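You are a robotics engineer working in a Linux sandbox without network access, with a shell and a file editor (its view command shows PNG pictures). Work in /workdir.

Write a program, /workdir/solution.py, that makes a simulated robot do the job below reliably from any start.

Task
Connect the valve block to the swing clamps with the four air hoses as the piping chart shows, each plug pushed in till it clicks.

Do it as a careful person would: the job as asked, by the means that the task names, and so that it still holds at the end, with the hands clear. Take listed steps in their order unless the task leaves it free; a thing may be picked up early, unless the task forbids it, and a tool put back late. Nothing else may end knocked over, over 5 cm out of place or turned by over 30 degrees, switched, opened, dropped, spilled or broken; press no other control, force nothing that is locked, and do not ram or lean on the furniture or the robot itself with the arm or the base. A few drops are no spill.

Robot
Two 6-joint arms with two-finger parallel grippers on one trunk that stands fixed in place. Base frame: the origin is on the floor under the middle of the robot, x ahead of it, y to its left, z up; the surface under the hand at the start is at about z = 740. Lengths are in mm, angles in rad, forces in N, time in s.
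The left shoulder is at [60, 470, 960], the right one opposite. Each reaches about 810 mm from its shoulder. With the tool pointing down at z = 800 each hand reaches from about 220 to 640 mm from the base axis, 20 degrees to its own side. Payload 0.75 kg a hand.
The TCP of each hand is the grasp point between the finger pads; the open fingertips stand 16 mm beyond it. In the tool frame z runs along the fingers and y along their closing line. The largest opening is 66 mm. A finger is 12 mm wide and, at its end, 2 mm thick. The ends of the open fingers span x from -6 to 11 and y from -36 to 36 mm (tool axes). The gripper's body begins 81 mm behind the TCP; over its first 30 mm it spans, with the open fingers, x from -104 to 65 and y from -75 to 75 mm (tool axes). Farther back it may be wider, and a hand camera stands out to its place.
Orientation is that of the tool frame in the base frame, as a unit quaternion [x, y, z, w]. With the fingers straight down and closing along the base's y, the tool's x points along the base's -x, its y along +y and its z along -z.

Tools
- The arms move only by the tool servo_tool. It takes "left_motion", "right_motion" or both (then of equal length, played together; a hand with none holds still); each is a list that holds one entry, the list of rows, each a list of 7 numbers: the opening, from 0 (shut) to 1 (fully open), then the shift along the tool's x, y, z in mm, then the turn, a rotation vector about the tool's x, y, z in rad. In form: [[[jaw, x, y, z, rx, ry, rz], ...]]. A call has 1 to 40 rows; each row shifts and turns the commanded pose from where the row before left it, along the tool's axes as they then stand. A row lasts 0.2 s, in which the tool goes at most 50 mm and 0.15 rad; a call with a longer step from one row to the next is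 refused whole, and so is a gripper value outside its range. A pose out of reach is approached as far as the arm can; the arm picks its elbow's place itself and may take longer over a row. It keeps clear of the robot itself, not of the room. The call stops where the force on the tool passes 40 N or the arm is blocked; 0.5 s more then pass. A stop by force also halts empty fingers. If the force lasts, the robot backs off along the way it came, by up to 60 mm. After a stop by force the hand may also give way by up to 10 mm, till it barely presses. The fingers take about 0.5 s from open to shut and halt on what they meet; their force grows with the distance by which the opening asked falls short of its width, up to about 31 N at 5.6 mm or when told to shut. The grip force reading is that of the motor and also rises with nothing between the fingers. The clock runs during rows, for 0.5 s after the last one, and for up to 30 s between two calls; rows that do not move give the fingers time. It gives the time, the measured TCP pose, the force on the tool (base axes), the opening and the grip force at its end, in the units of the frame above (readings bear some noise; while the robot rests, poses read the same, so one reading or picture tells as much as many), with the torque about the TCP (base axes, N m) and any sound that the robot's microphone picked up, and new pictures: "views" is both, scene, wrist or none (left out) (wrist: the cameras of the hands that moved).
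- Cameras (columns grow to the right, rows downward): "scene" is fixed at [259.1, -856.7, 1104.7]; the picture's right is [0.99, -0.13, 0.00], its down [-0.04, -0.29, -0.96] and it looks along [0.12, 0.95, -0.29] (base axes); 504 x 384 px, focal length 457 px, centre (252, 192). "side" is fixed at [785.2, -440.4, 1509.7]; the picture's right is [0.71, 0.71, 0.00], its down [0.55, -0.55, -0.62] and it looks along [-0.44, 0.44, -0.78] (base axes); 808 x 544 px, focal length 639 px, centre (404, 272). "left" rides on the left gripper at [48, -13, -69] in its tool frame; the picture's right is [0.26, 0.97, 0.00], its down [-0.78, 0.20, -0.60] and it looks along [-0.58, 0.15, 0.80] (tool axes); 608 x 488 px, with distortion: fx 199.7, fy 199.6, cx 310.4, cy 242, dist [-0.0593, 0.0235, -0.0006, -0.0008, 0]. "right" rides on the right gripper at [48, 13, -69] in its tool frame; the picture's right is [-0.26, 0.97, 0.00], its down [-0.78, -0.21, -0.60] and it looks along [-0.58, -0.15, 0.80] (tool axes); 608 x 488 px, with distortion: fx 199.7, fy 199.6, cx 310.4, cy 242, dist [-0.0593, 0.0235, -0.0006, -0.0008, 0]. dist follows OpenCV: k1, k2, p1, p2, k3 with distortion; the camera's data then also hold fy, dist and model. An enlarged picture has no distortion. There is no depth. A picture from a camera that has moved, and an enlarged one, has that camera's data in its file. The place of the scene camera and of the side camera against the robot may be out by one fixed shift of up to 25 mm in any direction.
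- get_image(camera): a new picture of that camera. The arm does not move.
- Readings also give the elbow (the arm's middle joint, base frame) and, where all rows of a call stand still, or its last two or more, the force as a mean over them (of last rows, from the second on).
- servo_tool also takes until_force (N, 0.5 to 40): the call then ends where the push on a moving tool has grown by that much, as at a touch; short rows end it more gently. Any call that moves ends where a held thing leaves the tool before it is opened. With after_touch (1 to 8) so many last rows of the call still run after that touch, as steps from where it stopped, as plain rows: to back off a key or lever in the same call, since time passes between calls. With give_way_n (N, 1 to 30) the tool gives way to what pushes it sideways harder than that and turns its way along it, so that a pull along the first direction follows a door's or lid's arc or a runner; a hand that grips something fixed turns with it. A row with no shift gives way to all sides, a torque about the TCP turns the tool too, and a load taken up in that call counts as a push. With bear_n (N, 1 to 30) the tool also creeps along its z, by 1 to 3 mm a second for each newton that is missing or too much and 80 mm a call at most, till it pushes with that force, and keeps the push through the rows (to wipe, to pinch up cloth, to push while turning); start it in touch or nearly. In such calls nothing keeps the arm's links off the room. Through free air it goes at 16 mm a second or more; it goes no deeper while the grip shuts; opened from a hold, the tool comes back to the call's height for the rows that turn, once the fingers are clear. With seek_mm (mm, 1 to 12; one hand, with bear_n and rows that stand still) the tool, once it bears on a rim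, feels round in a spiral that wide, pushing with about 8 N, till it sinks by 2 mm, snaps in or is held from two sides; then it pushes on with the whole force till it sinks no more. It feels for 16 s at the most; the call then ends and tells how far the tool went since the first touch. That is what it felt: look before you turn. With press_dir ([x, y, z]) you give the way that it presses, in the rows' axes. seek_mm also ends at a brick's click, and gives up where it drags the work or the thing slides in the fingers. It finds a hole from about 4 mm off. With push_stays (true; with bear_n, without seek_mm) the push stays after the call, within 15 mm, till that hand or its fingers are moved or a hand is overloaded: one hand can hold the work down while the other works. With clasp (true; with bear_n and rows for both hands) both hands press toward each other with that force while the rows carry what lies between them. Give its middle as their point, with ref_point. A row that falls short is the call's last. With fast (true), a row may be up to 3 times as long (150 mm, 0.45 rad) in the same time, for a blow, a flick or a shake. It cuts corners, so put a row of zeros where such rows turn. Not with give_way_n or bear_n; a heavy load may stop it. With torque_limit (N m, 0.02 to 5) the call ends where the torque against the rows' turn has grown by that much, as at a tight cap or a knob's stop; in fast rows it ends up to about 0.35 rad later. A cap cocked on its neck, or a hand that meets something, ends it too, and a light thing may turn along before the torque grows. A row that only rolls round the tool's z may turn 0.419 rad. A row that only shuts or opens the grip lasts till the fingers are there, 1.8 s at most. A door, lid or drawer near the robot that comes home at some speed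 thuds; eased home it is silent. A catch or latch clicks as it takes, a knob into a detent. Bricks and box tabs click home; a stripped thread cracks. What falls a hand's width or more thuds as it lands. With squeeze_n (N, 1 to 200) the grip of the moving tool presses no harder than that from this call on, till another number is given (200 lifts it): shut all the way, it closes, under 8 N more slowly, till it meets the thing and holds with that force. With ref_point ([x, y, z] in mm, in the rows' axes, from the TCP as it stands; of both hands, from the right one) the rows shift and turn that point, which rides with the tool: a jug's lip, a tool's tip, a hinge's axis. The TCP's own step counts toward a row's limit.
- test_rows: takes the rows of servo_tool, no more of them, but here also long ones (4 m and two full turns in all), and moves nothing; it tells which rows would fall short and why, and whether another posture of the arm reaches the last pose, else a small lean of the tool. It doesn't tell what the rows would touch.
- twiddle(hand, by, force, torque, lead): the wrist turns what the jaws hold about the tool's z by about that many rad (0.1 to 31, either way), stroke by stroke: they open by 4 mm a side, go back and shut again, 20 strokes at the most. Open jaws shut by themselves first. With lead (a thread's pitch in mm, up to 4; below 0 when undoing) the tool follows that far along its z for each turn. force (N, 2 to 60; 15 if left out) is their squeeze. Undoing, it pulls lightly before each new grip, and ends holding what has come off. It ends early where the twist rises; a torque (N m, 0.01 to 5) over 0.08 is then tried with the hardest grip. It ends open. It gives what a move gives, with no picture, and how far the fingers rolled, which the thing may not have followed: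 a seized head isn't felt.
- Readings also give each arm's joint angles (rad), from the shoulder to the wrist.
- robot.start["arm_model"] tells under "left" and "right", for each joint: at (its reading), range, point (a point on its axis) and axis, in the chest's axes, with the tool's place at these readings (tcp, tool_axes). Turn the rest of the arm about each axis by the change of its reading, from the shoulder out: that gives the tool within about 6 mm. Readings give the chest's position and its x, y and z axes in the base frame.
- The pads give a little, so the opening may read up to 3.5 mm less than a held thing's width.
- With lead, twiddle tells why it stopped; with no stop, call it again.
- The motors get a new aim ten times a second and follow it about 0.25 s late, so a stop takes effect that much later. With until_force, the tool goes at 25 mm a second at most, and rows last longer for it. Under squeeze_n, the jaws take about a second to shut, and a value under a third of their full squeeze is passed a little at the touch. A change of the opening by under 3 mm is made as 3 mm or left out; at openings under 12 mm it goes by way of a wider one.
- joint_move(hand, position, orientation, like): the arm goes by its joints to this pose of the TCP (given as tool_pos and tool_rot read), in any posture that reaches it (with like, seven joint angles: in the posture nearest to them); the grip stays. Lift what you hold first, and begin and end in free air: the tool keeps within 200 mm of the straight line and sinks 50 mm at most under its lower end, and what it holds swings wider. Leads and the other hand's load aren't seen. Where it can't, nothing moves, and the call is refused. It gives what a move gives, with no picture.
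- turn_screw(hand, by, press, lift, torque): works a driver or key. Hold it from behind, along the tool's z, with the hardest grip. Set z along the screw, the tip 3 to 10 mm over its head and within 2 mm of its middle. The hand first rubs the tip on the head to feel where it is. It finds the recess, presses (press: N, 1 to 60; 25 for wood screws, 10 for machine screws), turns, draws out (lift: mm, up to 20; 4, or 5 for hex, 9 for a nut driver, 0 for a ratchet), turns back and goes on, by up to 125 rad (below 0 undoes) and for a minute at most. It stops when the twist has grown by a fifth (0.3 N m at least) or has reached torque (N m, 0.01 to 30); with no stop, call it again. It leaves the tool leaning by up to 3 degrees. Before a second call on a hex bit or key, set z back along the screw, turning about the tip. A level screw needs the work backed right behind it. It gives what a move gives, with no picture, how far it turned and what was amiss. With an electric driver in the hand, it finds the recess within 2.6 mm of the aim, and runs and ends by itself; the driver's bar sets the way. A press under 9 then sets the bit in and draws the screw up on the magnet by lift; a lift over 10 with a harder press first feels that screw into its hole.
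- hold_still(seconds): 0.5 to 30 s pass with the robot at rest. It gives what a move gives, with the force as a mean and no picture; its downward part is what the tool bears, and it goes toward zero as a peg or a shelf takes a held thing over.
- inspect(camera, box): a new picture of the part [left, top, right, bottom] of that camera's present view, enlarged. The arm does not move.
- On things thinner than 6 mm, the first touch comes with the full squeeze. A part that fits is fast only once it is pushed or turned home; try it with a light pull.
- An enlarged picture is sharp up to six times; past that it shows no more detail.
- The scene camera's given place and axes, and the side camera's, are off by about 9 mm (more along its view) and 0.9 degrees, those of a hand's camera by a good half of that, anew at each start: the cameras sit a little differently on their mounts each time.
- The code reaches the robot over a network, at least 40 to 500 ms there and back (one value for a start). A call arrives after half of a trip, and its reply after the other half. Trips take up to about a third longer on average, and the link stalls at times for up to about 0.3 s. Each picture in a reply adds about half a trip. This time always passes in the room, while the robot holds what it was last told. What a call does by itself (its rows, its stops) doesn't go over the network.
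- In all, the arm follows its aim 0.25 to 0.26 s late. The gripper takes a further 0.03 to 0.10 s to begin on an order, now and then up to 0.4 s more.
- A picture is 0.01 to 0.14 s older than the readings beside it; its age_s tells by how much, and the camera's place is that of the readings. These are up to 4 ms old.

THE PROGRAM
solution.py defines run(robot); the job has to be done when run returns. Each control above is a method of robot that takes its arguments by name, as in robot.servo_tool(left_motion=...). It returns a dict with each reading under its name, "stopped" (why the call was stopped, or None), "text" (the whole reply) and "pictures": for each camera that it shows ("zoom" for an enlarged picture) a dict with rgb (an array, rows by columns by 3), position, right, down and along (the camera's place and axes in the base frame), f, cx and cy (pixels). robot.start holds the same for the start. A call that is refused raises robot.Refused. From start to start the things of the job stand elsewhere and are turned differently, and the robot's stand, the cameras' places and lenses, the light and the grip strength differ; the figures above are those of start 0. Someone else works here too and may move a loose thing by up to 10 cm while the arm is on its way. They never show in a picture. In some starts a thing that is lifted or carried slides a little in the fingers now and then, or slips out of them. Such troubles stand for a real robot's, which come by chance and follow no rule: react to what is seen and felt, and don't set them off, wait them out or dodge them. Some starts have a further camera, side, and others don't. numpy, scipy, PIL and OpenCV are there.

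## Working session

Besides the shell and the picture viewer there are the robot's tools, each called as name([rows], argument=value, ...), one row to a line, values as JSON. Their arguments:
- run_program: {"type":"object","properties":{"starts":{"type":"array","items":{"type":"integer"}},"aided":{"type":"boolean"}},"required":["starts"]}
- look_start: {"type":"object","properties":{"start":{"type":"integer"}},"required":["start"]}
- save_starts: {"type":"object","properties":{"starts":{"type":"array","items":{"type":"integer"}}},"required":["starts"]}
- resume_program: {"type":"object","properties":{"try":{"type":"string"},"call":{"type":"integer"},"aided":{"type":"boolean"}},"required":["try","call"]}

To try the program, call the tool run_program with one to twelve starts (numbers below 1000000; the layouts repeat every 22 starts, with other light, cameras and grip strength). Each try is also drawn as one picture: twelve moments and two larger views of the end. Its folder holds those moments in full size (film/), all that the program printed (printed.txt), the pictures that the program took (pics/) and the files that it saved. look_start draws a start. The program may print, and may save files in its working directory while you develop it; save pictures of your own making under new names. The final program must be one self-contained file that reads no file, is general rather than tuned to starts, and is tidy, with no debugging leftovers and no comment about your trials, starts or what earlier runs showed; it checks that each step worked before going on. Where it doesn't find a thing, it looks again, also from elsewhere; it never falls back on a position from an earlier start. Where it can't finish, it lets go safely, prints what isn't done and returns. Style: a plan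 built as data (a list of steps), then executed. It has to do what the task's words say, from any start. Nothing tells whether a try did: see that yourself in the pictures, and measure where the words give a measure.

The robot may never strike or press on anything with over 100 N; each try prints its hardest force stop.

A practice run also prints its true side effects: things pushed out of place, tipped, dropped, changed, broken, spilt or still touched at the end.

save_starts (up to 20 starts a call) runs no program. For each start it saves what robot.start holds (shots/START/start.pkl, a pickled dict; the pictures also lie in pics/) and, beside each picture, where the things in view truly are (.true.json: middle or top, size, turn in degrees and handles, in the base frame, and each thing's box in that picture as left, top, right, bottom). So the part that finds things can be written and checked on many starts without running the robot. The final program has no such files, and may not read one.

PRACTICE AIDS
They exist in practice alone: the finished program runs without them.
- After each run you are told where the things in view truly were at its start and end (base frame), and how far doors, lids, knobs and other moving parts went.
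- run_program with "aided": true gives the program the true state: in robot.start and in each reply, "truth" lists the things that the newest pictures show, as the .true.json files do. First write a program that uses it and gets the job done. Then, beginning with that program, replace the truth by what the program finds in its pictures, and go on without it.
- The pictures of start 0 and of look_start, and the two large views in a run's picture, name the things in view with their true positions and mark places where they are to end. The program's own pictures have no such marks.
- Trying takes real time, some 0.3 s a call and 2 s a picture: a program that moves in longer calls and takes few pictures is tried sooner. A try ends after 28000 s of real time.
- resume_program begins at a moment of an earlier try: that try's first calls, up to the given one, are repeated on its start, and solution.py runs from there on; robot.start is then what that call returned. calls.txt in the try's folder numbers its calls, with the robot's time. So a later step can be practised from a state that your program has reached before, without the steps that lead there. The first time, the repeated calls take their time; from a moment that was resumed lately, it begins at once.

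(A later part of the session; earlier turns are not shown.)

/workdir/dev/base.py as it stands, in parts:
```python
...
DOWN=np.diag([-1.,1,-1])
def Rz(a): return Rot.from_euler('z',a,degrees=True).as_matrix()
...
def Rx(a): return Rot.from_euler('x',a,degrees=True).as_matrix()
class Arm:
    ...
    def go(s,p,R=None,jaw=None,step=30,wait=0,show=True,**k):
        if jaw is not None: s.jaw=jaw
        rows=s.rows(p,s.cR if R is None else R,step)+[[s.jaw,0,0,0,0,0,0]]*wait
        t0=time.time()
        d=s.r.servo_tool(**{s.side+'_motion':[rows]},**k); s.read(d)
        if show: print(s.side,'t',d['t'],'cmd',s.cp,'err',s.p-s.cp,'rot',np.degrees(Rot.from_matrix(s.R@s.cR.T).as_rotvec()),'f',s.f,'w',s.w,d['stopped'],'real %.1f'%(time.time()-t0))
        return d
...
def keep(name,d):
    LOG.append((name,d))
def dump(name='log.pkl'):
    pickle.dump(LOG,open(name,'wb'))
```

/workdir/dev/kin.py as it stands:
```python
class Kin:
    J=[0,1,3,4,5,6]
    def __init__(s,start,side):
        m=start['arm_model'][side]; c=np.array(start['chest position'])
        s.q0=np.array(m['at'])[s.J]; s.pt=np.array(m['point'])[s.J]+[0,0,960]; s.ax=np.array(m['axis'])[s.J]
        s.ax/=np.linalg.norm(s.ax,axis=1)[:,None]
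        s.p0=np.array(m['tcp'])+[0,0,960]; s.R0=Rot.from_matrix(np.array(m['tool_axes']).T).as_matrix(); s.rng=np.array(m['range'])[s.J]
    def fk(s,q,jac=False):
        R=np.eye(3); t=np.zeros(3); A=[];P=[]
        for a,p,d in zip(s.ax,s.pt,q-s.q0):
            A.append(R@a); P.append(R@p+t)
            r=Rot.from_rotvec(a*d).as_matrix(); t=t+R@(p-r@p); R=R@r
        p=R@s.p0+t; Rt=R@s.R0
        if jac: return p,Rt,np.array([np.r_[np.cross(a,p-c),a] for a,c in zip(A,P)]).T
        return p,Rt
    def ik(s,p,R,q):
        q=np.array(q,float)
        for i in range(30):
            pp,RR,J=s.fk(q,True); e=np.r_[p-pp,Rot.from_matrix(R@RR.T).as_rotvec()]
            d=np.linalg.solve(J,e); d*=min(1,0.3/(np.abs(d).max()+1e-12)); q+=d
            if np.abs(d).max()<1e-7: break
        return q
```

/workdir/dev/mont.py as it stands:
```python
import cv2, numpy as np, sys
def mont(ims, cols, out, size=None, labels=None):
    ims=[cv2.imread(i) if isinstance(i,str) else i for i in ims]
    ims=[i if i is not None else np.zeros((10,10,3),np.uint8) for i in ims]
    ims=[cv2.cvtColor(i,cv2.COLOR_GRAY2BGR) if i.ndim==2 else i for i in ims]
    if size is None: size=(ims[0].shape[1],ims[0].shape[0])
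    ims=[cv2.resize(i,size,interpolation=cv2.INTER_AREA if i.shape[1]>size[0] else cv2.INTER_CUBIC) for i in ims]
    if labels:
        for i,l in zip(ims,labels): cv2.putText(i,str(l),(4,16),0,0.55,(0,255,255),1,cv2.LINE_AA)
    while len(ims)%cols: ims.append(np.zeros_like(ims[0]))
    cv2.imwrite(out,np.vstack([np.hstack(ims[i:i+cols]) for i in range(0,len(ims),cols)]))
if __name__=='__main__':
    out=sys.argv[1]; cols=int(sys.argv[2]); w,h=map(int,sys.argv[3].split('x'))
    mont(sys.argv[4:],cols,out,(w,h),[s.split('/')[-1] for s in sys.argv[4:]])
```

```bash
cd /workdir; cat runs/$(ls runs | tail -1)/printed.txt
```

```text
right t 2.2 cmd [ 300. -400. 1000.] err [0.6 1.8 0. ] rot [0.34 0.57 0.  ] f [5.1 1.7 1.6] w 66.0 None real 1.7
left t 4.0 cmd [400.  30. 900.] err [-3.3 -1.4  2.1] rot [0.34 0.34 0.11] f [-8.4 10.3 -1.6] w 66.0 None real 1.5
left t 5.3 cmd [450.  30. 850.] err [-0.3 -1.4  0.3] rot [0.11 0.11 0.23] f [-10.3  11.5  -0.2] w 66.0 None real 1.2
joint 1
6.1 [0. 2. 0. 0. 0. 0.] err [  0.5  15.  -32.4   1.4  13.3   5.4] ikerr [  2.   14.2 -31.8  -0.2  12.8   6. ] dp [ 0.85 -2.67  1.18] f [ 3.7 -4.5  1.8]
6.9 [0. 4. 0. 0. 0. 0.] err [  0.5  13.  -32.4   1.4   9.3   5.4] ikerr [  1.6  10.1 -27.3   1.    6.1   5.6] dp [ 1.39 -3.33  2.25] f [ 1.4 -2.5  1.5]
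7.7 [0. 6. 0. 0. 0. 0.] err [  0.5  14.  -32.4   1.4  22.3   5.4] ikerr [  1.5  11.9 -28.1   0.5  18.7   5.5] dp [-0.16 -1.3   1.43] f [-10.6  12.3  -0.5]
8.5 [ 0. 10.  0.  0.  0.  0.] err [  0.5  12.  -33.4   1.4  16.3   5.4] ikerr [  1.6  11.3 -34.8   0.2  16.4   5.6] dp [ 1.15 -2.75  3.77] f [-2.3  2.1  2.2]
9.4 [ 0. 20.  0.  0.  0.  0.] err [  0.5   5.  -16.4   1.4   8.3   5.4] ikerr [  1.8   5.4 -17.8   1.1   9.3   5.7] dp [-0.06 -1.83  2.14] f [-8.8  9.6 -0.3]
10.3 [ 0. 30.  0.  0.  0.  0.] err [  0.5   2.  -19.4   6.4  11.3   5.4] ikerr [  1.7   1.2 -15.7   5.8   8.3   5.5] dp [-0.54 -2.67  3.99] f [-4.7  6.1  1.1]
11.1 [ 0. 29.  0.  0.  0.  0.] err [  0.5   7.  -19.4   2.4  13.3   5.4] ikerr [  1.5   5.6 -16.7   3.3  11.6   5.3] dp [-0.72 -1.47  1.7 ] f [-8.1  9.9  0.4]
11.9 [ 0. 28.  0.  0.  0.  0.] err [  0.5  11.  -26.4   2.4  22.3   5.4] ikerr [  1.4   9.1 -22.    3.5  17.2   5.3] dp [-1.   -1.18  1.22] f [-11.2  11.4  -0.9]
12.7 [ 0. 26.  0.  0.  0.  0.] err [  0.5  13.  -28.4   2.4  22.3   5.4] ikerr [  1.3  11.7 -23.2   3.5  17.8   5.2] dp [-1.07 -0.99  0.05] f [-6.   6.5  0.7]
13.5 [ 0. 24.  0.  0.  0.  0.] err [  0.5  19.  -11.4   4.4   2.3   5.4] ikerr [  0.7  17.8 -10.7   4.9   2.7   2.4] dp [-1.34 -0.6  -7.22] f [  9.6 -10.   -0.7]
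14.3 [ 0. 20.  0.  0.  0.  0.] err [  0.5  21.  -19.4   4.4  16.3   5.4] ikerr [  1.4  19.6 -19.5   5.2  16.3   5.2] dp [-2.36 -0.13 -5.66] f [-6.8  7.4 -1.1]
15.1 [ 0. 10.  0.  0.  0.  0.] err [  0.5  28.  -13.4   4.4   2.3   5.4] ikerr [  1.5  27.4 -13.3   3.1   2.6   5.3] dp [ -1.75  -0.25 -12.13] f [ 11.5 -13.7  -2. ]
15.9 [0. 0. 0. 0. 0. 0.] err [  0.5  31.  -54.4   4.4  36.3   5.4] ikerr [  1.4  27.3 -48.    3.5  31.8   5.3] dp [-0.7 -1.5 -1.7] f [-9.1 10.  -1.6]
16.7 [  0. -20.   0.   0.   0.   0.] err [  0.5  42.  -40.4   4.4  18.3   5.4] ikerr [  1.2  40.1 -37.8   4.1  16.    5.1] dp [ -0.88  -1.34 -12.28] f [ 11.7 -13.9  -0.9]
17.6 [  0. -19.   0.   0.   0.   0.] err [  0.5  36.  -26.4   4.4   8.3   5.4] ikerr [  0.5  36.5 -28.3   4.2   9.2   4.4] dp [ -0.72  -0.92 -12.99] f [ 11.7 -14.8  -0.6]
18.4 [  0. -18.   0.   0.   0.   0.] err [  0.5  33.  -23.4   2.4   8.3   5.4] ikerr [  0.5  34.1 -26.3   4.2   8.5   4.4] dp [ -0.75  -0.89 -12.2 ] f [ 11.7 -13.3  -0.3]
19.1 [  0. -16.   0.   0.   0.   0.] err [  0.5  27.  -11.4   2.4  -0.7   5.4] ikerr [ 1.1 25.  -7.6  4.2 -3.1  4.9] dp [ -1.42  -0.64 -12.42] f [ 11.7 -14.7  -0.6]
19.9 [  0. -14.   0.   0.   0.   0.] err [  0.5  22.  -21.4   4.4  15.3   5.4] ikerr [  1.4  20.2 -18.2   4.3  13.1   5.3] dp [-1.88 -0.39 -6.44] f [-8.   7.7 -1.7]
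20.7 [  0. -10.   0.   0.   0.   0.] err [  0.5  18.  -23.4   4.4  15.3   5.4] ikerr [  0.8  15.3 -17.3   5.7  11.7   4.6] dp [-1.41 -0.8  -3.79] f [-4.6  5.6  0. ]
21.5 [0. 0. 0. 0. 0. 0.] err [  0.5  10.  -14.4   2.4   2.3   5.4] ikerr [  0.3   7.4 -10.8   4.   -1.1   4.1] dp [ 0.4 -1.9 -1.1] f [ 6.2 -6.3  1.1]
joint 2
22.3 [0. 0. 2. 0. 0. 0.] err [  0.5  10.  -15.4   2.4   2.3   5.4] ikerr [  0.6   9.5 -16.    2.8   4.3   4.5] dp [ 0.28 -1.72 -0.8 ] f [-1.8  2.8  0.2]
23.1 [0. 0. 4. 0. 0. 0.] err [  0.5  10.  -17.4   2.4   2.3   5.4] ikerr [  0.7  10.4 -17.5   2.8   2.9   4.6] dp [ 0.56 -2.14 -0.9 ] f [ 5.9 -5.8  0.9]
23.9 [0. 0. 6. 0. 0. 0.] err [  0.5  10.  -22.4   1.4  11.3   5.4] ikerr [  0.6   9.4 -20.8   0.4  11.    4.6] dp [ 0.45 -1.16  0.69] f [ 4.9 -5.2  1.5]
24.8 [ 0.  0. 10.  0.  0.  0.] err [  0.5  11.  -16.4   1.4   6.3   5.4] ikerr [ 0.7  7.  -8.3  0.5 -0.2  4.6] dp [ 0.32 -1.1  -1.61] f [ 6.7 -7.2  0.6]
25.5 [ 0.  0. 20.  0.  0.  0.] err [  0.5  11.  -12.4   1.4   1.3   5.4] ikerr [ 1.   9.8 -9.1 -0.2 -2.3  5. ] dp [ 0.45 -1.32 -3.05] f [ 6.2 -7.6  1. ]
26.3 [ 0.  0. 30.  0.  0.  0.] err [  0.5  11.  -22.4   1.4   6.3   5.4] ikerr [  0.7  14.6 -28.4   0.3  10.7   4.7] dp [ 1.21 -2.06 -0.11] f [ 1.7 -1.8  0.8]
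27.1 [ 0.  0. 29.  0.  0.  0.] err [  0.5  11.  -19.4   1.4   4.3   5.4] ikerr [  0.7  13.7 -23.4   0.3   7.5   4.7] dp [ 0.96 -1.8  -1.1 ] f [ 5.7 -6.3  1.2]
27.9 [ 0.  0. 28.  0.  0.  0.] err [  0.5  11.  -18.4   1.4   4.3   5.4] ikerr [  0.7  12.6 -19.5   0.3   5.8   4.7] dp [ 0.72 -1.53 -1.59] f [ 5.5 -6.4  1.1]
28.7 [ 0.  0. 26.  0.  0.  0.] err [  0.5  11.  -16.4   1.4   4.3   5.4] ikerr [  0.6  12.1 -16.1   0.3   4.9   4.6] dp [ 0.43 -1.1  -2.28] f [ 4.9 -4.5  0.8]
29.5 [ 0.  0. 24.  0.  0.  0.] err [  0.5  11.  -14.4   1.4   4.3   5.4] ikerr [  0.7  11.5 -12.9   0.3   4.4   4.7] dp [ 0.03 -0.77 -2.87] f [ 4.4 -5.2  0.2]
30.3 [ 0.  0. 20.  0.  0.  0.] err [  0.5  17.  -33.4   1.4  23.3   3.4] ikerr [  0.7  16.8 -34.2   0.3  24.2   4.7] dp [ 0.05 -0.72  0.35] f [-10.4  11.7  -0.7]
31.4 [ 0.  0. 10.  0.  0.  0.] err [  0.5  18.  -24.4   2.4   9.3   3.4] ikerr [  0.3  16.5 -20.4   2.2   6.5   4.2] dp [ 0.32 -1.3  -3.61] f [ 6.3 -7.8  0.4]
32.4 [0. 0. 0. 0. 0. 0.] err [  0.5  17.  -28.4   2.4  23.3   3.4] ikerr [  0.7  15.3 -26.7   2.   21.2   4.6] dp [-0.8 -0.3 -1. ] f [-9.4  9.9 -0.4]
33.4 [  0.   0. -20.   0.   0.   0.] err [  0.5  17.  -13.4   4.4   9.3   3.4] ikerr [  0.2  18.9 -17.2   5.3  12.2   4. ] dp [-1.48 -0.07 -6.04] f [ 4.2 -4.1 -0.4]
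34.2 [  0.   0. -19.   0.   0.   0.] err [  0.5  17.  -14.4   4.4   6.3   3.4] ikerr [  0.2  16.2 -13.4   3.6   6.1   4.1] dp [-0.74 -0.42 -5.53] f [ 7.6 -7.7  0.2]
35.0 [  0.   0. -18.   0.   0.   0.] err [ 0.5 17.  -8.4  4.4  1.3  3.4] ikerr [ 0.5 14.2 -3.8  3.6 -2.5  4.3] dp [-0.9  -0.48 -7.23] f [ 8.5 -9.  -0.2]
35.8 [  0.   0. -16.   0.   0.   0.] err [ 0.5 17.  -2.4  4.4 -4.7  3.4] ikerr [-0.2 15.6  0.8  5.3 -6.3  3.6] dp [-1.13 -0.19 -9.42] f [  9.5 -11.3   0. ]
36.6 [  0.   0. -14.   0.   0.   0.] err [ 0.5 17.  -4.4  2.4  8.3  3.4] ikerr [-0.1 17.2 -7.2  3.2  9.4  3.8] dp [-1.95  1.3  -8.02] f [-5.7  6.  -2.2]
37.4 [  0.   0. -10.   0.   0.   0.] err [  0.5  17.  -16.4   2.4   8.3   3.4] ikerr [-0.  12.6 -9.7  2.7  4.1  3.9] dp [-0.5  -0.22 -4.51] f [ 3.9 -4.6  0.6]
38.2 [0. 0. 0. 0. 0. 0.] err [ -0.5  17.  -21.4   2.4   4.3   3.4] ikerr [  0.   20.5 -28.6   3.   10.7   3.9] dp [ 0.6 -1.6 -3.5] f [ 7.9 -7.5  0.9]
joint 0
39.0 [2. 0. 0. 0. 0. 0.] err [ -2.5  17.  -11.4   2.4   1.3   3.4] ikerr [ -1.8  18.4 -13.9   1.9   2.4   4.1] dp [ 0.78  0.18 -6.7 ] f [ 8.2 -9.7 -0.4]
39.8 [4. 0. 0. 0. 0. 0.] err [ -3.5  17.  -11.4   1.4   2.3   3.4] ikerr [ -4.4  16.2 -10.2   2.    3.7   3.5] dp [ 1.36  1.76 -6.5 ] f [ 1.6 -1.1 -0.2]
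40.6 [6. 0. 0. 0. 0. 0.] err [ -5.5  17.  -13.4   1.4   2.3   3.4] ikerr [ -5.6  18.2 -15.8   0.5   6.    4.4] dp [ 2.45  2.03 -6.  ] f [ 8.1 -9.8  1. ]
41.4 [10.  0.  0.  0.  0.  0.] err [ -7.5  17.  -11.4   1.4   6.3   3.4] ikerr [ -8.   16.9 -12.7   0.7   7.2   4. ] dp [ 3.02  3.48 -6.1 ] f [-5.9  9.2 -1.6]
42.2 [20.  0.  0.  0.  0.  0.] err [ -5.5  15.  -18.4   1.4   9.3   3.4] ikerr [ -4.7  17.7 -22.1   0.6  12.8   5.3] dp [ 2.08  1.61 -3.8 ] f [-7.9  9.7 -1.4]
43.3 [30.  0.  0.  0.  0.  0.] err [ -4.5  15.  -23.4   2.4  15.3   3.4] ikerr [ -5.   14.7 -23.8   1.9  16.1   3. ] dp [ 2.07  1.5  -1.5 ] f [-9.4 10.3 -0.4]
44.1 [29.  0.  0.  0.  0.  0.] err [ -3.5  15.  -28.4   2.4  18.3   3.4] ikerr [ -4.5  14.  -27.9   3.2  19.3   2.5] dp [1.82 0.92 0.1 ] f [-9.9 11.8 -0.3]
44.9 [28.  0.  0.  0.  0.  0.] err [ -2.5  15.  -28.4   2.4  18.3   3.4] ikerr [ -3.4  14.7 -29.3   3.2  20.    2.6] dp [1.37 0.45 0.1 ] f [-5.5  6.   0.1]
45.7 [26.  0.  0.  0.  0.  0.] err [ -0.5  15.  -28.4   2.4  18.3   3.4] ikerr [ -1.2  14.1 -28.1   3.2  19.4   2.7] dp [ 0.37 -0.31  0.1 ] f [-7.9  9.  -0.4]
46.5 [24.  0.  0.  0.  0.  0.] err [  1.5  15.  -30.4   2.4  20.3   1.4] ikerr [  1.1  16.3 -32.6   1.9  23.3   3.1] dp [-0.53 -0.97  0.2 ] f [-8.9 10.3 -0.2]
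47.2 [20.  0.  0.  0.  0.  0.] err [  5.5  17.  -32.4  -0.6  16.3   0.4] ikerr [  5.   15.6 -30.    0.2  17.2   1. ] dp [-1.52 -2.79 -0.2 ] f [ 0.2 -0.2  0.4]
48.0 [10.  0.  0.  0.  0.  0.] err [  8.5  17.  -28.4  -0.6  13.3   0.4] ikerr [  7.9  16.1 -26.    0.2  12.7  -0.1] dp [-2.78 -3.92 -1.7 ] f [ 5.8 -6.6  0.9]
49.0 [0. 0. 0. 0. 0. 0.] err [  6.5  17.  -25.4  -0.6  16.3   0.4] ikerr [  5.8  18.  -29.1   0.5  19.5  -0.2] dp [-2.5 -2.5 -1.9] f [-4.3  5.  -0.5]
49.8 [-20.   0.   0.   0.   0.   0.] err [  5.5  17.  -26.4   1.4  13.3   0.4] ikerr [  5.6  17.1 -27.    0.2  12.7   1.6] dp [-1.62 -3.19 -2.  ] f [ 6.9 -7.7  0.5]
50.6 [-19.   0.   0.   0.   0.   0.] err [  4.5  17.  -26.4   1.4  11.3   0.4] ikerr [  3.9  17.  -26.4   0.2  12.2   0.9] dp [-0.89 -2.49 -2.1 ] f [ 5.9 -7.   0.7]
51.4 [-18.   0.   0.   0.   0.   0.] err [  3.5  17.  -26.4   1.4  11.3   0.4] ikerr [  2.5  18.9 -29.8   1.6  15.1   0.5] dp [-0.56 -2.09 -2.2 ] f [ 6.  -7.2  1.2]
52.4 [-16.   0.   0.   0.   0.   0.] err [  1.5  17.  -25.4   1.4  11.3   0.4] ikerr [  0.4  16.9 -25.5   1.6  12.8   0.4] dp [ 0.21 -1.1  -2.3 ] f [-0.1  1.9 -0.7]
53.2 [-14.   0.   0.   0.   0.   0.] err [ -0.5  17.  -25.4   1.4  16.3   0.4] ikerr [ -0.9  17.  -26.4   0.5  17.9   1.1] dp [ 0.38  0.2  -2.1 ] f [-8.3  9.1 -0.9]
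54.0 [-10.   0.   0.   0.   0.   0.] err [ -4.5  17.  -25.4   2.4   9.3   1.4] ikerr [ -5.3  19.6 -31.1   3.   14.2   2.6] dp [ 2.92  0.58 -2.2 ] f [ 0.2 -0.6  0.5]
54.8 [0. 0. 0. 0. 0. 0.] err [ -4.5  17.  -21.4   2.4  15.3   1.4] ikerr [ -4.5  13.6 -17.    1.8  10.4   1.5] dp [ 1.7  1.5 -2.9] f [-5.   5.7 -1.2]
joint 4
55.6 [0. 0. 0. 0. 2. 0.] err [ -4.5  17.  -23.4   2.4  13.3   1.4] ikerr [ -4.5  13.6 -17.    1.8   8.4   1.5] dp [ 1.97  1.2  -2.9 ] f [ 1.1 -0.8 -0.1]
56.4 [0. 0. 0. 0. 4. 0.] err [ -4.5  17.  -18.4   2.4   5.3   1.4] ikerr [ -4.3  18.3 -19.5   2.    7.    1.7] dp [ 2.03  0.9  -4.9 ] f [ 8.1 -8.8  0. ]
57.2 [0. 0. 0. 0. 6. 0.] err [-4.5 18.  -6.4  2.4  0.3  1.4] ikerr [-4.8 18.4 -7.3  3.8 -0.3  1.1] dp [ 1.2  1.7 -8.6] f [ 10.8 -13.   -0.6]
58.0 [ 0.  0.  0.  0. 10.  0.] err [ -2.5  17.  -26.4   1.4  19.3   1.4] ikerr [ -2.7  17.  -27.9   1.2  20.7   1.3] dp [ 0.93  1.01 -1.61] f [-5.6  6.2 -0.3]
58.8 [ 0.  0.  0.  0. 20.  0.] err [ -2.5  17.  -26.4   1.4   9.3   1.4] ikerr [ -2.7  17.  -27.9   1.2  10.7   1.3] dp [ 2.25 -0.49 -1.64] f [ 2.4 -1.3  0.8]
59.6 [ 0.  0.  0.  0. 30.  0.] err [ -2.5  18.  -37.4   1.4  21.3   1.4] ikerr [ -2.3  17.9 -36.9   0.5  21.5   1.8] dp [ 1.87 -0.28  0.51] f [ 0.8 -1.3  1.3]
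60.4 [ 0.  0.  0.  0. 29.  0.] err [ -2.5  17.  -35.4   1.4  22.3   1.4] ikerr [ -2.1  14.6 -30.    0.5  18.9   1.9] dp [1.44 0.07 0.42] f [-6.1  7.2 -0.5]
61.3 [ 0.  0.  0.  0. 28.  0.] err [ -2.5  17.  -35.4   1.4  25.3   1.4] ikerr [ -2.1  14.6 -30.3   0.5  20.3   1.9] dp [1.31 0.22 0.52] f [-6.1  6.2 -0.6]
62.1 [ 0.  0.  0.  0. 26.  0.] err [ -2.5  24.  -49.4   1.4  34.3   1.4] ikerr [ -2.4  22.6 -47.4   2.   32.7   1.6] dp [1.34 0.01 0.93] f [-10.5  12.6  -1.4]
62.9 [ 0.  0.  0.  0. 24.  0.] err [ -2.5  25.  -28.4   2.4  13.3   1.4] ikerr [ -2.6  25.2 -28.5   3.3  11.7   1.4] dp [ 1.18 -0.09 -6.26] f [ 2.5 -2.1 -0.5]
63.7 [ 0.  0.  0.  0. 20.  0.] err [ -2.5  25.  -28.4   2.4  19.3   1.4] ikerr [ -2.1  24.  -26.4   2.   16.3   1.9] dp [ 0.35  0.81 -6.14] f [-3.9  4.  -0.1]
64.5 [ 0.  0.  0.  0. 10.  0.] err [ -2.5  25.  -30.4   4.4  15.3   1.4] ikerr [ -2.5  27.2 -33.    4.2  18.2   1.5] dp [ 0.63  0.21 -6.11] f [ 7.9 -8.9 -1.1]
65.3 [0. 0. 0. 0. 0. 0.] err [ -2.5  25.  -26.4   2.4  15.3   1.4] ikerr [ -2.   26.4 -27.9   3.7  15.4   1.9] dp [ 0.2  0.4 -7.2] f [ 9.2 -9.9  0.2]
66.2 [  0.   0.   0.   0. -20.   0.] err [ -2.5  24.  -28.4   2.4  26.3   1.4] ikerr [ -2.2  24.6 -28.6   4.3  25.2   1.7] dp [-0.85  1.59 -5.94] f [-6.   6.5 -1.5]
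67.0 [  0.   0.   0.   0. -19.   0.] err [ -2.5  24.  -32.4   2.4  23.3   1.4] ikerr [ -2.1  21.4 -27.4   4.   20.5   1.7] dp [-0.12  0.84 -4.44] f [-6.3  8.3 -1. ]
67.8 [  0.   0.   0.   0. -18.   0.] err [ -2.5  25.  -33.4   2.4  19.3   1.4] ikerr [ -1.5  25.8 -35.    2.3  18.6   2.5] dp [ 0.81 -0.31 -4.73] f [ 8.3 -8.1  0.9]
68.6 [  0.   0.   0.   0. -16.   0.] err [ -2.5  25.  -28.4   2.4  13.3   1.4] ikerr [ -1.2  26.5 -29.8   2.5  13.5   2.7] dp [ 0.58 -0.31 -6.73] f [ 8.6 -9.6  1. ]
69.4 [  0.   0.   0.   0. -14.   0.] err [ -2.5  25.  -26.4   2.4  11.3   1.4] ikerr [ -1.3  25.9 -27.9   2.5  10.2   2.6] dp [ 0.84 -0.51 -6.92] f [  7.7 -10.1  -0.3]
70.2 [  0.   0.   0.   0. -10.   0.] err [ -2.5  25.  -23.4   1.4   7.3   1.4] ikerr [ -1.7  25.5 -24.    1.3   7.1   2.2] dp [ 1.07 -0.11 -7.81] f [10.4 -9.6  0.5]
71.0 [0. 0. 0. 0. 0. 0.] err [ -2.5  24.  -23.4   1.4  11.3   1.4] ikerr [ -2.   23.3 -20.1   2.2   9.4   1.9] dp [ 0.4  0.7 -7.7] f [-0.6  2.  -1.7]
```

```bash
cd /workdir; cat > dev/cam.py <<'E'
import numpy as np, cv2
def camR(c): 
    R=np.array([c['right'],c['down'],c['along']],float).T; u,s,v=np.linalg.svd(R); return u@v
def rays(c,uv):
    uv=np.array(uv,float).reshape(-1,1,2)
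    K=np.array([[c['f'],0,c['cx']],[0,c.get('fy',c['f']),c['cy']],[0,0,1]])
    n=cv2.undistortPointsIter(uv,K,np.array(c.get('dist',np.zeros(5)),float),None,None,(3,30,1e-9)).reshape(-1,2)
    return np.c_[n,np.ones(len(n))]@camR(c).T
def onz(c,uv,z):
    r=rays(c,uv); p=np.array(c['position']); return p+r*((z-p[2])/r[:,2])[:,None]
def proj(c,P):
    K=np.array([[c['f'],0,c['cx']],[0,c.get('fy',c['f']),c['cy']],[0,0,1]])
    q=(np.array(P,float).reshape(-1,3)-c['position'])@camR(c)
    return cv2.projectPoints(q,np.zeros(3),np.zeros(3),K,np.array(c.get('dist',np.zeros(5)),float))[0].reshape(-1,2)
def ortho(c,z,x0=150,x1=750,y0=-600,y1=420,s=1.0):
    X,Y=np.meshgrid(np.arange(x1,x0,-s),np.arange(y1,y0,-s),indexing='ij')
    uv=proj(c,np.c_[X.ravel(),Y.ravel(),np.full(X.size,z)]).reshape(*X.shape,2).astype(np.float32)
    return cv2.remap(c['rgb'],uv[...,0],uv[...,1],cv2.INTER_LINEAR)
E
python3 -c "
import sys; sys.path.insert(0,'dev')
from cam import *; from mont import *
import pickle,json,glob
from scipy import ndimage as ni
for s in range(40):
    d=pickle.load(open(f'shots/{s}/start.pkl','rb'))
    out=[]
    for n in ('scene','side'):
        if n not in d['pictures']: continue
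        c=d['pictures'][n]; h=cv2.cvtColor(c['rgb'],cv2.COLOR_RGB2HSV)
        m=(h[...,0]>88)&(h[...,0]<101)&(h[...,1]>90)&(h[...,2]>50)
        l,k=ni.label(m)
        for i in range(1,k+1):
            if 2<(l==i).sum()<60:
                v,u=ni.center_of_mass(l==i); p=onz(c,[u,v],828)[0]
                if 450<p[0]<750 and -200<p[1]<300: out.append((n[:2],int(p[0]),int(p[1])))
    ch=[t for f in glob.glob(f'shots/{s}/pics/*.true.json') for t in json.load(open(f))['things'] if 'chart' in t['name']]
    print(s,len(d['pictures']),out,ch[0] if ch and s<3 else ((ch[0]['centre'],ch[0]['yaw']) if ch else ''))
"
```

```text
0 4 [('si', 532, 68), ('si', 531, -11)] 
1 4 [('sc', 480, 22), ('sc', 479, 104), ('si', 479, 122), ('si', 479, 42)] {'name': 'piping chart', 'centre': [710.0, 53.0, 873.0], 'size': [420.0, 193.0, 265.0], 'yaw': -102.0, 'tilt': 0, 'foot_top_z': [740.0, 1005.0], 'box': [470, 230, 808, 544]}
2 4 [('si', 526, 13), ('si', 526, -65)] {'name': 'piping chart', 'centre': [740.0, -178.0, 873.0], 'size': [420.0, 193.0, 265.0], 'yaw': -85.0, 'tilt': 0, 'foot_top_z': [740.0, 1005.0], 'box': [401, 300, 777, 544]}
3 4 [('sc', 507, 54), ('si', 507, -10), ('si', 507, -89)] 
4 4 [('sc', 523, -14), ('sc', 523, 64), ('si', 526, 1), ('si', 525, 80)] ([722.0, -172.0, 873.0], -101.0)
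5 4 [('sc', 593, 73), ('sc', 592, -8), ('si', 576, -1), ('si', 576, 78)] 
6 4 [('si', 527, -17), ('si', 526, 62)] 
7 4 [('sc', 527, 17), ('sc', 528, 99), ('si', 542, 116), ('si', 541, 36)] 
8 4 [('si', 476, 28), ('si', 476, 108)] 
9 4 [('sc', 482, -28), ('sc', 483, 50), ('si', 483, 63), ('si', 482, -19)] 
10 4 [('sc', 481, -35), ('sc', 481, 38), ('si', 469, 10), ('si', 469, -67)] ([705.0, -25.0, 873.0], -103.0)
11 4 [('sc', 477, 16), ('sc', 477, 97), ('si', 476, 74), ('si', 475, -5)] ([717.0, -132.0, 873.0], -79.0)
12 4 [('sc', 536, 178), ('sc', 535, 96), ('si', 516, 141), ('si', 516, 62)] 
13 4 [('sc', 499, 142), ('si', 481, 118)] 
14 4 [('sc', 555, -42), ('sc', 555, -120), ('si', 597, -15), ('si', 595, -98)] 
15 4 [('sc', 463, 38), ('sc', 463, 116), ('si', 467, 77), ('si', 467, -2)] ([686.0, 35.0, 873.0], -80.0)
16 4 [('sc', 542, -117), ('sc', 541, -37), ('si', 523, -40)] ([750.0, -217.0, 873.0], -96.0)
17 4 [('sc', 538, -6), ('sc', 535, 76), ('si', 521, 47), ('si', 521, -30)] 
18 4 [('sc', 531, -37), ('sc', 531, -117), ('si', 528, -119), ('si', 528, -38)] ([762.0, -102.0, 873.0], -99.0)
19 4 [('sc', 509, -15), ('sc', 510, 67), ('si', 526, 63), ('si', 527, -16)] ([770.0, -1.0, 873.0], -97.0)
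20 4 [('sc', 470, 118), ('sc', 471, 38), ('si', 487, 29)] ([719.0, 57.0, 873.0], -78.0)
21 4 [('sc', 545, -61), ('sc', 545, 16), ('si', 515, -94)] 
22 4 [('sc', 518, 2), ('sc', 518, -70), ('si', 542, -12), ('si', 542, 66)] ([749.0, -70.0, 873.0], -89.0)
23 4 [('sc', 480, 37), ('sc', 480, 117), ('si', 467, 93), ('si', 467, 14)] ([710.0, 53.0, 873.0], -102.0)
24 4 [('si', 543, -66), ('si', 542, 14)] 
25 4 [('sc', 522, 18), ('sc', 524, -59), ('si', 513, -48), ('si', 514, 29)] 
26 4 [('sc', 534, 10), ('sc', 534, 86), ('si', 525, -13), ('si', 524, 67)] ([722.0, -172.0, 873.0], -101.0)
27 4 [('sc', 547, 27), ('si', 581, 63), ('si', 585, 62), ('si', 583, -15)] 
28 4 [('si', 524, -15), ('si', 524, 63)] 
29 4 [('si', 525, 46), ('si', 524, 124)] 
30 4 [('si', 482, 109), ('si', 484, 29)] 
31 4 [('si', 474, -8)] ([724.0, -79.0, 873.0], -78.0)
32 4 [('sc', 489, -54), ('sc', 486, 30), ('si', 490, 11), ('si', 491, -67)] 
33 4 [('si', 475, 54), ('si', 476, -24)] 
34 4 [('sc', 533, 161), ('sc', 532, 82), ('si', 492, 86), ('si', 495, 16)] ([716.0, -64.0, 873.0], -84.0)
35 4 [('sc', 472, 36), ('sc', 471, 116), ('si', 483, 97), ('si', 483, 19)] ([726.0, 24.0, 873.0], -79.0)
36 4 [('sc', 593, -108), ('sc', 592, -29), ('si', 567, -31), ('si', 568, -111)] 
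37 4 [('si', 478, 39), ('si', 478, 119)] ([686.0, 35.0, 873.0], -80.0)
38 4 [('sc', 539, -104), ('sc', 539, -25), ('si', 511, -70), ('si', 512, -146)] 
39 4 [('si', 533, 57), ('si', 533, -23)] 
```

```bash
cd /workdir; cat >> dev/base.py <<'E'
def grasp_R(psi,theta,roll=0):
    a=np.array([1.,0,0]); u=np.array([0,0,1.]); t=np.radians(theta)
    x=np.cos(t)*a+np.sin(t)*u; z=np.sin(t)*a-np.cos(t)*u
    return Rz(psi)@Rx(roll)@np.array([x,np.cross(z,x),z]).T
def zoom(robot,side,cx,cy,w,name='z'):
    z=robot.inspect(camera=side,box=[int(cx-w/2),int(cy-w*0.4),int(cx+w/2),int(cy+w*0.4)]); keep(name,z); return z
E
cat > dev/e3.py <<'E'
def run(robot):
    L=Arm(robot,'left'); R=Arm(robot,'right'); keep('start',robot.start)
    R.go([300,-400,1000],DOWN)
    L.go([380,240,950],grasp_R(90,15))
    keep('a',L.go([458,240,860],grasp_R(90,30),views='wrist'))
    keep('a',L.go([458,240,790],views='wrist')); zoom(robot,'left',310,200,200)
    keep('a',L.go([458,240,770],jaw=0.5,views='both')); zoom(robot,'left',310,190,150)
    keep('a',L.go([458,240,800],jaw=0.2,views='wrist')); zoom(robot,'left',310,200,101)
    L.go([400,200,900],grasp_R(45,30),jaw=1)
    keep('a',L.go([400,60,900],grasp_R(0,50),views='wrist'))
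    keep('a',L.go([400,40,840],grasp_R(0,50),views='wrist'));zoom(robot,'left',330,100,250)
    keep('a',L.go([430,90,790],grasp_R(0,30),views='both'));zoom(robot,'left',310,120,200)
    keep('a',L.go([440,85,775],grasp_R(0,30),views='both'));zoom(robot,'left',330,120,101)
    for j in range(2): L.go(L.cp)
    for v in ([0,1,0],[0,-1,0],[0,0,1],[0,0,-1],[-1,0,0],[1,0,0]):
        for j in range(5): L.go(L.cp+np.array(v)*1.5)
    L.go([350,250,950],grasp_R(45,30))
    R.go([380,-300,950],grasp_R(-90,15))
    keep('a',R.go([380,-200,900],grasp_R(0,50),views='wrist'))
    keep('a',R.go([400,-200,840],grasp_R(0,50),views='wrist'));zoom(robot,'right',300,100,250)
    keep('a',R.go([440,-160,785],grasp_R(0,30),views='both'));zoom(robot,'right',290,120,200)
    keep('a',R.go([440,-260,785],grasp_R(0,30),views='both'));zoom(robot,'right',290,120,200)
    dump()
E
cat dev/base.py dev/kin.py dev/e3.py > solution.py
```

```text
(no output)
```

run_program(starts=[0])

```text
start 0: the program ran to its end; ended at 57 s after 58 calls; force stops 0; side effects: none; picture: runs/006_start0/film.png
truly, at the start (base frame, mm): red air hose middle [419.0, -2.0, 743.0]; red hose plug middle [458.0, 240.0, 747.0], turned 63.0 degrees; red hose plug middle [381.0, -244.0, 747.0], turned 33.0 degrees; blue air hose middle [336.0, -2.0, 745.0]; blue hose plug middle [371.0, 239.0, 747.0], turned 44.0 degrees; blue hose plug middle [281.0, -242.0, 747.0], turned -95.0 degrees; yellow air hose middle [452.0, -127.0, 744.0]; yellow hose plug middle [410.0, 114.0, 747.0], turned -71.0 degrees; yellow hose plug middle [475.0, -371.0, 747.0], turned 70.0 degrees; green air hose middle [310.0, -125.0, 743.0]; green hose plug middle [306.0, 118.0, 747.0], turned -174.0 degrees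; green hose plug middle [317.0, -368.0, 747.0], turned 158.0 degrees
truly, at the end (base frame, mm): red air hose middle [419.0, -2.0, 743.0]; red hose plug middle [458.0, 240.0, 747.0], turned 63.0 degrees; red hose plug middle [381.0, -244.0, 747.0], turned 33.0 degrees; blue air hose middle [336.0, -2.0, 745.0]; blue hose plug middle [371.0, 239.0, 747.0], turned 44.0 degrees; blue hose plug middle [281.0, -242.0, 747.0], turned -95.0 degrees; yellow air hose middle [452.0, -127.0, 744.0]; yellow hose plug middle [410.0, 114.0, 747.0], turned -71.0 degrees; yellow hose plug middle [475.0, -371.0, 747.0], turned 70.0 degrees; green air hose middle [310.0, -125.0, 743.0]; green hose plug middle [306.0, 118.0, 747.0], turned -174.0 degrees; green hose plug middle [317.0, -368.0, 747.0], turned 158.0 degrees; piping chart middle [749.0, -70.0, 873.0], turned -89.0 degrees
] w 65.9 None real 0.7
left t 32.7 cmd [440.  85. 781.] err [ 0.5  3.3 -3.4] rot [0.1  0.34 0.5 ] f [ 0.7  0.8 -0.7] w 65.9 None real 0.8
left t 33.5 cmd [440.   85.  779.5] err [ 1.2  2.2 -1.5] rot [0.02 0.2  0.36] f [-0.6  2.1  1.2] w 65.9 None real 0.5
left t 34.3 cmd [440.  85. 778.] err [1.6 1.8 0.2] rot [-0.03  0.09  0.11] f [-1.6  1.5  0.8] w 65.9 None real 0.5
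left t 35.1 cmd [440.   85.  776.5] err [1.6 1.9 1.7] rot [-0.03  0.09  0.11] f [-3.8  6.5  2.2] w 65.9 None real 0.5
left t 35.9 cmd [440.  85. 775.] err [1.6 1.8 3.1] rot [-0.03  0.09  0.11] f [-4.3  5.7  2.9] w 65.9 None real 0.9
left t 36.6 cmd [438.5  85.  775. ] err [3.1 1.7 3.1] rot [-0.2   0.09  0.3 ] f [-1.3  3.6  2.5] w 65.9 None real 0.7
left t 37.4 cmd [437.  85. 775.] err [3.8 0.7 3.3] rot [-0.34 -0.13  0.38] f [ 0.1 -0.3  1.9] w 65.9 None real 0.7
left t 38.2 cmd [435.5  85.  775. ] err [5.4 0.5 3.3] rot [-0.48 -0.27  0.46] f [ 3.  -3.1  1.4] w 65.9 None real 0.6
left t 39.0 cmd [434.  85. 775.] err [4.5 0.4 1.6] rot [-0.23 -0.02  0.41] f [ 3.1 -3.8  1.2] w 65.9 None real 0.7
left t 39.8 cmd [432.5  85.  775. ] err [ 4.6 -0.4  1.4] rot [-0.34 -0.02  0.38] f [ 3.4 -3.4  0.9] w 65.9 None real 0.5
left t 40.6 cmd [434.  85. 775.] err [2.2 0.5 0.6] rot [-0.12 -0.02  0.44] f [-0.1  1.5  0. ] w 65.9 None real 0.5
left t 41.4 cmd [435.5  85.  775. ] err [0.7 0.4 0.5] rot [-0.12 -0.02  0.44] f [-0.6  2.9  0.5] w 65.9 None real 1.2
left t 42.2 cmd [437.  85. 775.] err [-0.9  0.3  0.5] rot [-0.2   0.09  0.3 ] f [-4.5  4.9  1.2] w 65.9 None real 0.7
left t 43.0 cmd [438.5  85.  775. ] err [-1.5 -1.2  1.5] rot [-0.28 -0.02  0.16] f [-5.   6.2  2.1] w 65.9 None real 0.7
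left t 43.8 cmd [440.  85. 775.] err [-2.4 -1.   1.9] rot [-0.28 -0.02  0.16] f [-5.8  6.4  1.6] w 65.9 None real 0.7
left t 46.1 cmd [350. 250. 950.] err [ 1.8 -2.4  0.3] rot [-0.16  0.03 -0.87] f [ 3.2 -5.7 -1.1] w 65.9 None real 1.3
right t 49.5 cmd [ 380. -300.  950.] err [-2.  -1.4  0.8] rot [ 0.29  0.44 -1.04] f [-4.5 -3.6 -1. ] w 66.0 None real 3.1
right t 53.0 cmd [ 380. -200.  900.] err [ 2.9 -0.3  5.3] rot [ 0.7  -0.05 -0.69] f [0.4 0.8 3.1] w 66.0 None real 3.2
right t 54.3 cmd [ 400. -200.  840.] err [-2.4 -0.3  1.7] rot [0.  0.2 0. ] f [-3.1 -2.7  3.7] w 66.0 None real 2.3
right t 55.6 cmd [ 440. -160.  785.] err [-1.  -0.2  1. ] rot [-0.15 -0.13  0.55] f [-3.9 -3.7  2. ] w 66.0 None real 2.2
right t 57.2 cmd [ 440. -260.  785.] err [ 0.3  2.6 -4.8] rot [-0.03  0.82  0.11] f [ 3.8  3.2 -3.9] w 66.0 None real 2.1
```

```bash
cd /workdir; D=runs/$(ls runs | tail -1); cat $D/printed.txt; ls $D/pics/*.png; python3 dev/mont.py v/a.png 3 608x488 $(ls $D/pics/*.png | grep -v -e 000_ -e scene | head -12);  python3 dev/mont.py v/b.png 3 608x488 $(ls $D/pics/*.png | grep -v -e 000_ -e scene | tail -n +13)
```

```text
right t 2.2 cmd [ 300. -400. 1000.] err [0.6 1.8 0. ] rot [0.34 0.57 0.  ] f [5.1 1.7 1.6] w 66.0 None real 1.7
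left t 5.6 cmd [380. 240. 950.] err [-1.2 -3.2 -2.4] rot [-0.38  0.27  0.44] f [ 5.7 -5.7 -0.3] w 66.0 None real 2.5
left t 7.0 cmd [458. 240. 860.] err [-3.  -3.4  0.7] rot [-0.59  0.43 -0.05] f [-6.7  5.5  0.5] w 66.0 None real 2.2
left t 8.2 cmd [458. 240. 790.] err [ 0.1 -5.8  7.9] rot [-1.   -0.14 -0.12] f [ 1.1 -2.   2.3] w 66.0 None real 1.4
left t 9.2 cmd [458. 240. 770.] err [-0.5 -4.4  4.9] rot [-0.59 -0.04 -0.18] f [-3.1  2.8  1.5] w 33.0 None real 1.8
left t 10.2 cmd [458. 240. 800.] err [-2.4 -2.4 -8.4] rot [-0.    0.67  0.01] f [ 3.7 -3.5 -3.9] w 13.0 None real 1.4
left t 12.4 cmd [400. 200. 900.] err [ 1.6 -1.6 -3.5] rot [-0.24  0.35  0.78] f [ 5.1 -6.7 -2.1] w 65.9 None real 1.4
left t 14.6 cmd [400.  60. 900.] err [-0.1  4.2  1.8] rot [-0.23  0.35  1.03] f [-3.   8.1  0.7] w 65.9 None real 2.4
left t 15.8 cmd [400.  40. 840.] err [3.  4.7 2.7] rot [0.32 0.31 0.4 ] f [-2.7  6.6  2.3] w 65.9 None real 1.5
left t 17.2 cmd [430.  90. 790.] err [ 2.8 -0.9  4.9] rot [-0.53 -0.6   0.21] f [-1.8  3.3  1.2] w 65.9 None real 2.1
left t 18.2 cmd [440.  85. 775.] err [-2.3  1.3  1.4] rot [-0.31  0.09  0.27] f [-4.   5.8  2.1] w 65.9 None real 1.9
left t 19.2 cmd [440.  85. 775.] err [-1.8  0.8  1.3] rot [-0.42  0.09  0.24] f [-5.   5.   2.3] w 65.9 None real 0.8
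left t 20.0 cmd [440.  85. 775.] err [-1.7  0.6  1.6] rot [-0.42  0.09  0.24] f [-4.8  5.8  1.6] w 65.9 None real 0.7
left t 20.8 cmd [440.   86.5 775. ] err [-1.6 -1.   1.7] rot [-0.42 -0.02  0.24] f [-2.   1.9  0.7] w 65.9 None real 0.7
left t 21.6 cmd [440.  88. 775.] err [-0.6 -2.3  1.7] rot [-0.53 -0.02  0.21] f [-1.2 -0.8  1. ] w 65.9 None real 0.7
left t 22.4 cmd [440.   89.5 775. ] err [ 0.5 -3.1  1.7] rot [-0.56 -0.02  0.32] f [ 0.  -0.9  0.8] w 65.9 None real 0.7
left t 23.2 cmd [440.  91. 775.] err [ 0.8 -4.9  1.6] rot [-0.58 -0.13 -0.04] f [ 1.7 -4.7  0.4] w 65.9 None real 0.8
left t 24.0 cmd [440.   92.5 775. ] err [-0.5 -2.9 -1.8] rot [-0.27  0.09 -0.31] f [ 2.2 -6.  -1. ] w 65.9 None real 0.7
left t 24.8 cmd [440.  91. 775.] err [-0.5 -1.3 -1.9] rot [-0.27  0.09 -0.31] f [-0.1 -1.2 -1. ] w 65.9 None real 1.1
left t 25.5 cmd [440.   89.5 775. ] err [-0.7  1.1 -2. ] rot [0.  0.2 0. ] f [-2.5  3.7 -0.5] w 65.9 None real 0.7
left t 26.3 cmd [440.  88. 775.] err [-0.4  2.3 -1.1] rot [-0.06  0.09  0.22] f [-3.3  5.   0.2] w 65.9 None real 0.7
left t 27.1 cmd [440.   86.5 775. ] err [1.1 1.9 1.1] rot [-0.34 -0.02  0.38] f [-3.5  6.3  2.1] w 65.9 None real 0.7
left t 27.9 cmd [440.  85. 775.] err [1.7 2.6 2.2] rot [-0.48 -0.13  0.46] f [-5.1  7.7  2. ] w 65.9 None real 0.5
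left t 28.7 cmd [440.   85.  776.5] err [2.1 1.8 1.3] rot [-0.48 -0.13  0.46] f [-4.5  7.   2.7] w 65.9 None real 0.5
left t 29.5 cmd [440.  85. 778.] err [ 1.9  2.  -0.3] rot [-0.37 -0.02  0.49] f [-1.1  2.4  0. ] w 65.9 None real 0.5
left t 30.3 cmd [440.   85.  779.5] err [ 1.6  2.3 -1.9] rot [-0.23  0.09  0.41] f [-0.5  0.7 -1.7] w 65.9 None real 0.9
left t 31.1 cmd [440.  85. 781.] err [ 1.3  2.8 -3.3] rot [-0.15  0.2   0.55] f [ 1.7 -0.9 -2.3] w 65.9 None real 0.5
left t 31.9 cmd [440.   85.  782.5] err [ 0.4  3.6 -5. ] rot [0.1  0.45 0.5 ] f [ 0.3  0.2 -2.4] w 65.9 None real 0.7
left t 32.7 cmd [440.  85. 781.] err [ 0.5  3.3 -3.4] rot [0.1  0.34 0.5 ] f [ 0.7  0.8 -0.7] w 65.9 None real 0.8
left t 33.5 cmd [440.   85.  779.5] err [ 1.2  2.2 -1.5] rot [0.02 0.2  0.36] f [-0.6  2.1  1.2] w 65.9 None real 0.5
left t 34.3 cmd [440.  85. 778.] err [1.6 1.8 0.2] rot [-0.03  0.09  0.11] f [-1.6  1.5  0.8] w 65.9 None real 0.5
left t 35.1 cmd [440.   85.  776.5] err [1.6 1.9 1.7] rot [-0.03  0.09  0.11] f [-3.8  6.5  2.2] w 65.9 None real 0.5
left t 35.9 cmd [440.  85. 775.] err [1.6 1.8 3.1] rot [-0.03  0.09  0.11] f [-4.3  5.7  2.9] w 65.9 None real 0.9
left t 36.6 cmd [438.5  85.  775. ] err [3.1 1.7 3.1] rot [-0.2   0.09  0.3 ] f [-1.3  3.6  2.5] w 65.9 None real 0.7
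left t 37.4 cmd [437.  85. 775.] err [3.8 0.7 3.3] rot [-0.34 -0.13  0.38] f [ 0.1 -0.3  1.9] w 65.9 None real 0.7
left t 38.2 cmd [435.5  85.  775. ] err [5.4 0.5 3.3] rot [-0.48 -0.27  0.46] f [ 3.  -3.1  1.4] w 65.9 None real 0.6
left t 39.0 cmd [434.  85. 775.] err [4.5 0.4 1.6] rot [-0.23 -0.02  0.41] f [ 3.1 -3.8  1.2] w 65.9 None real 0.7
left t 39.8 cmd [432.5  85.  775. ] err [ 4.6 -0.4  1.4] rot [-0.34 -0.02  0.38] f [ 3.4 -3.4  0.9] w 65.9 None real 0.5
left t 40.6 cmd [434.  85. 775.] err [2.2 0.5 0.6] rot [-0.12 -0.02  0.44] f [-0.1  1.5  0. ] w 65.9 None real 0.5
left t 41.4 cmd [435.5  85.  775. ] err [0.7 0.4 0.5] rot [-0.12 -0.02  0.44] f [-0.6  2.9  0.5] w 65.9 None real 1.2
left t 42.2 cmd [437.  85. 775.] err [-0.9  0.3  0.5] rot [-0.2   0.09  0.3 ] f [-4.5  4.9  1.2] w 65.9 None real 0.7
left t 43.0 cmd [438.5  85.  775. ] err [-1.5 -1.2  1.5] rot [-0.28 -0.02  0.16] f [-5.   6.2  2.1] w 65.9 None real 0.7
left t 43.8 cmd [440.  85. 775.] err [-2.4 -1.   1.9] rot [-0.28 -0.02  0.16] f [-5.8  6.4  1.6] w 65.9 None real 0.7
left t 46.1 cmd [350. 250. 950.] err [ 1.8 -2.4  0.3] rot [-0.16  0.03 -0.87] f [ 3.2 -5.7 -1.1] w 65.9 None real 1.3
right t 49.5 cmd [ 380. -300.  950.] err [-2.  -1.4  0.8] rot [ 0.29  0.44 -1.04] f [-4.5 -3.6 -1. ] w 66.0 None real 3.1
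right t 53.0 cmd [ 380. -200.  900.] err [ 2.9 -0.3  5.3] rot [ 0.7  -0.05 -0.69] f [0.4 0.8 3.1] w 66.0 None real 3.2
right t 54.3 cmd [ 400. -200.  840.] err [-2.4 -0.3  1.7] rot [0.  0.2 0. ] f [-3.1 -2.7  3.7] w 66.0 None real 2.3
right t 55.6 cmd [ 440. -160.  785.] err [-1.  -0.2  1. ] rot [-0.15 -0.13  0.55] f [-3.9 -3.7  2. ] w 66.0 None real 2.2
right t 57.2 cmd [ 440. -260.  785.] err [ 0.3  2.6 -4.8] rot [-0.03  0.82  0.11] f [ 3.8  3.2 -3.9] w 66.0 None real 2.1
runs/006_start0/pics/000_left.png
runs/006_start0/pics/000_right.png
runs/006_start0/pics/000_scene.png
runs/006_start0/pics/000_side.png
runs/006_start0/pics/004_left.png
runs/006_start0/pics/005_left.png
runs/006_start0/pics/006_zoom.png
runs/006_start0/pics/007_left.png
runs/006_start0/pics/007_scene.png
runs/006_start0/pics/008_zoom.png
runs/006_start0/pics/009_left.png
runs/006_start0/pics/010_zoom.png
runs/006_start0/pics/012_left.png
runs/006_start0/pics/014_left.png
runs/006_start0/pics/015_zoom.png
runs/006_start0/pics/016_left.png
runs/006_start0/pics/016_scene.png
runs/006_start0/pics/017_zoom.png
runs/006_start0/pics/018_left.png
runs/006_start0/pics/018_scene.png
runs/006_start0/pics/019_zoom.png
runs/006_start0/pics/059_right.png
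runs/006_start0/pics/061_right.png
runs/006_start0/pics/062_zoom.png
runs/006_start0/pics/063_right.png
runs/006_start0/pics/063_scene.png
runs/006_start0/pics/064_zoom.png
runs/006_start0/pics/065_right.png
runs/006_start0/pics/065_scene.png
runs/006_start0/pics/066_zoom.png
```

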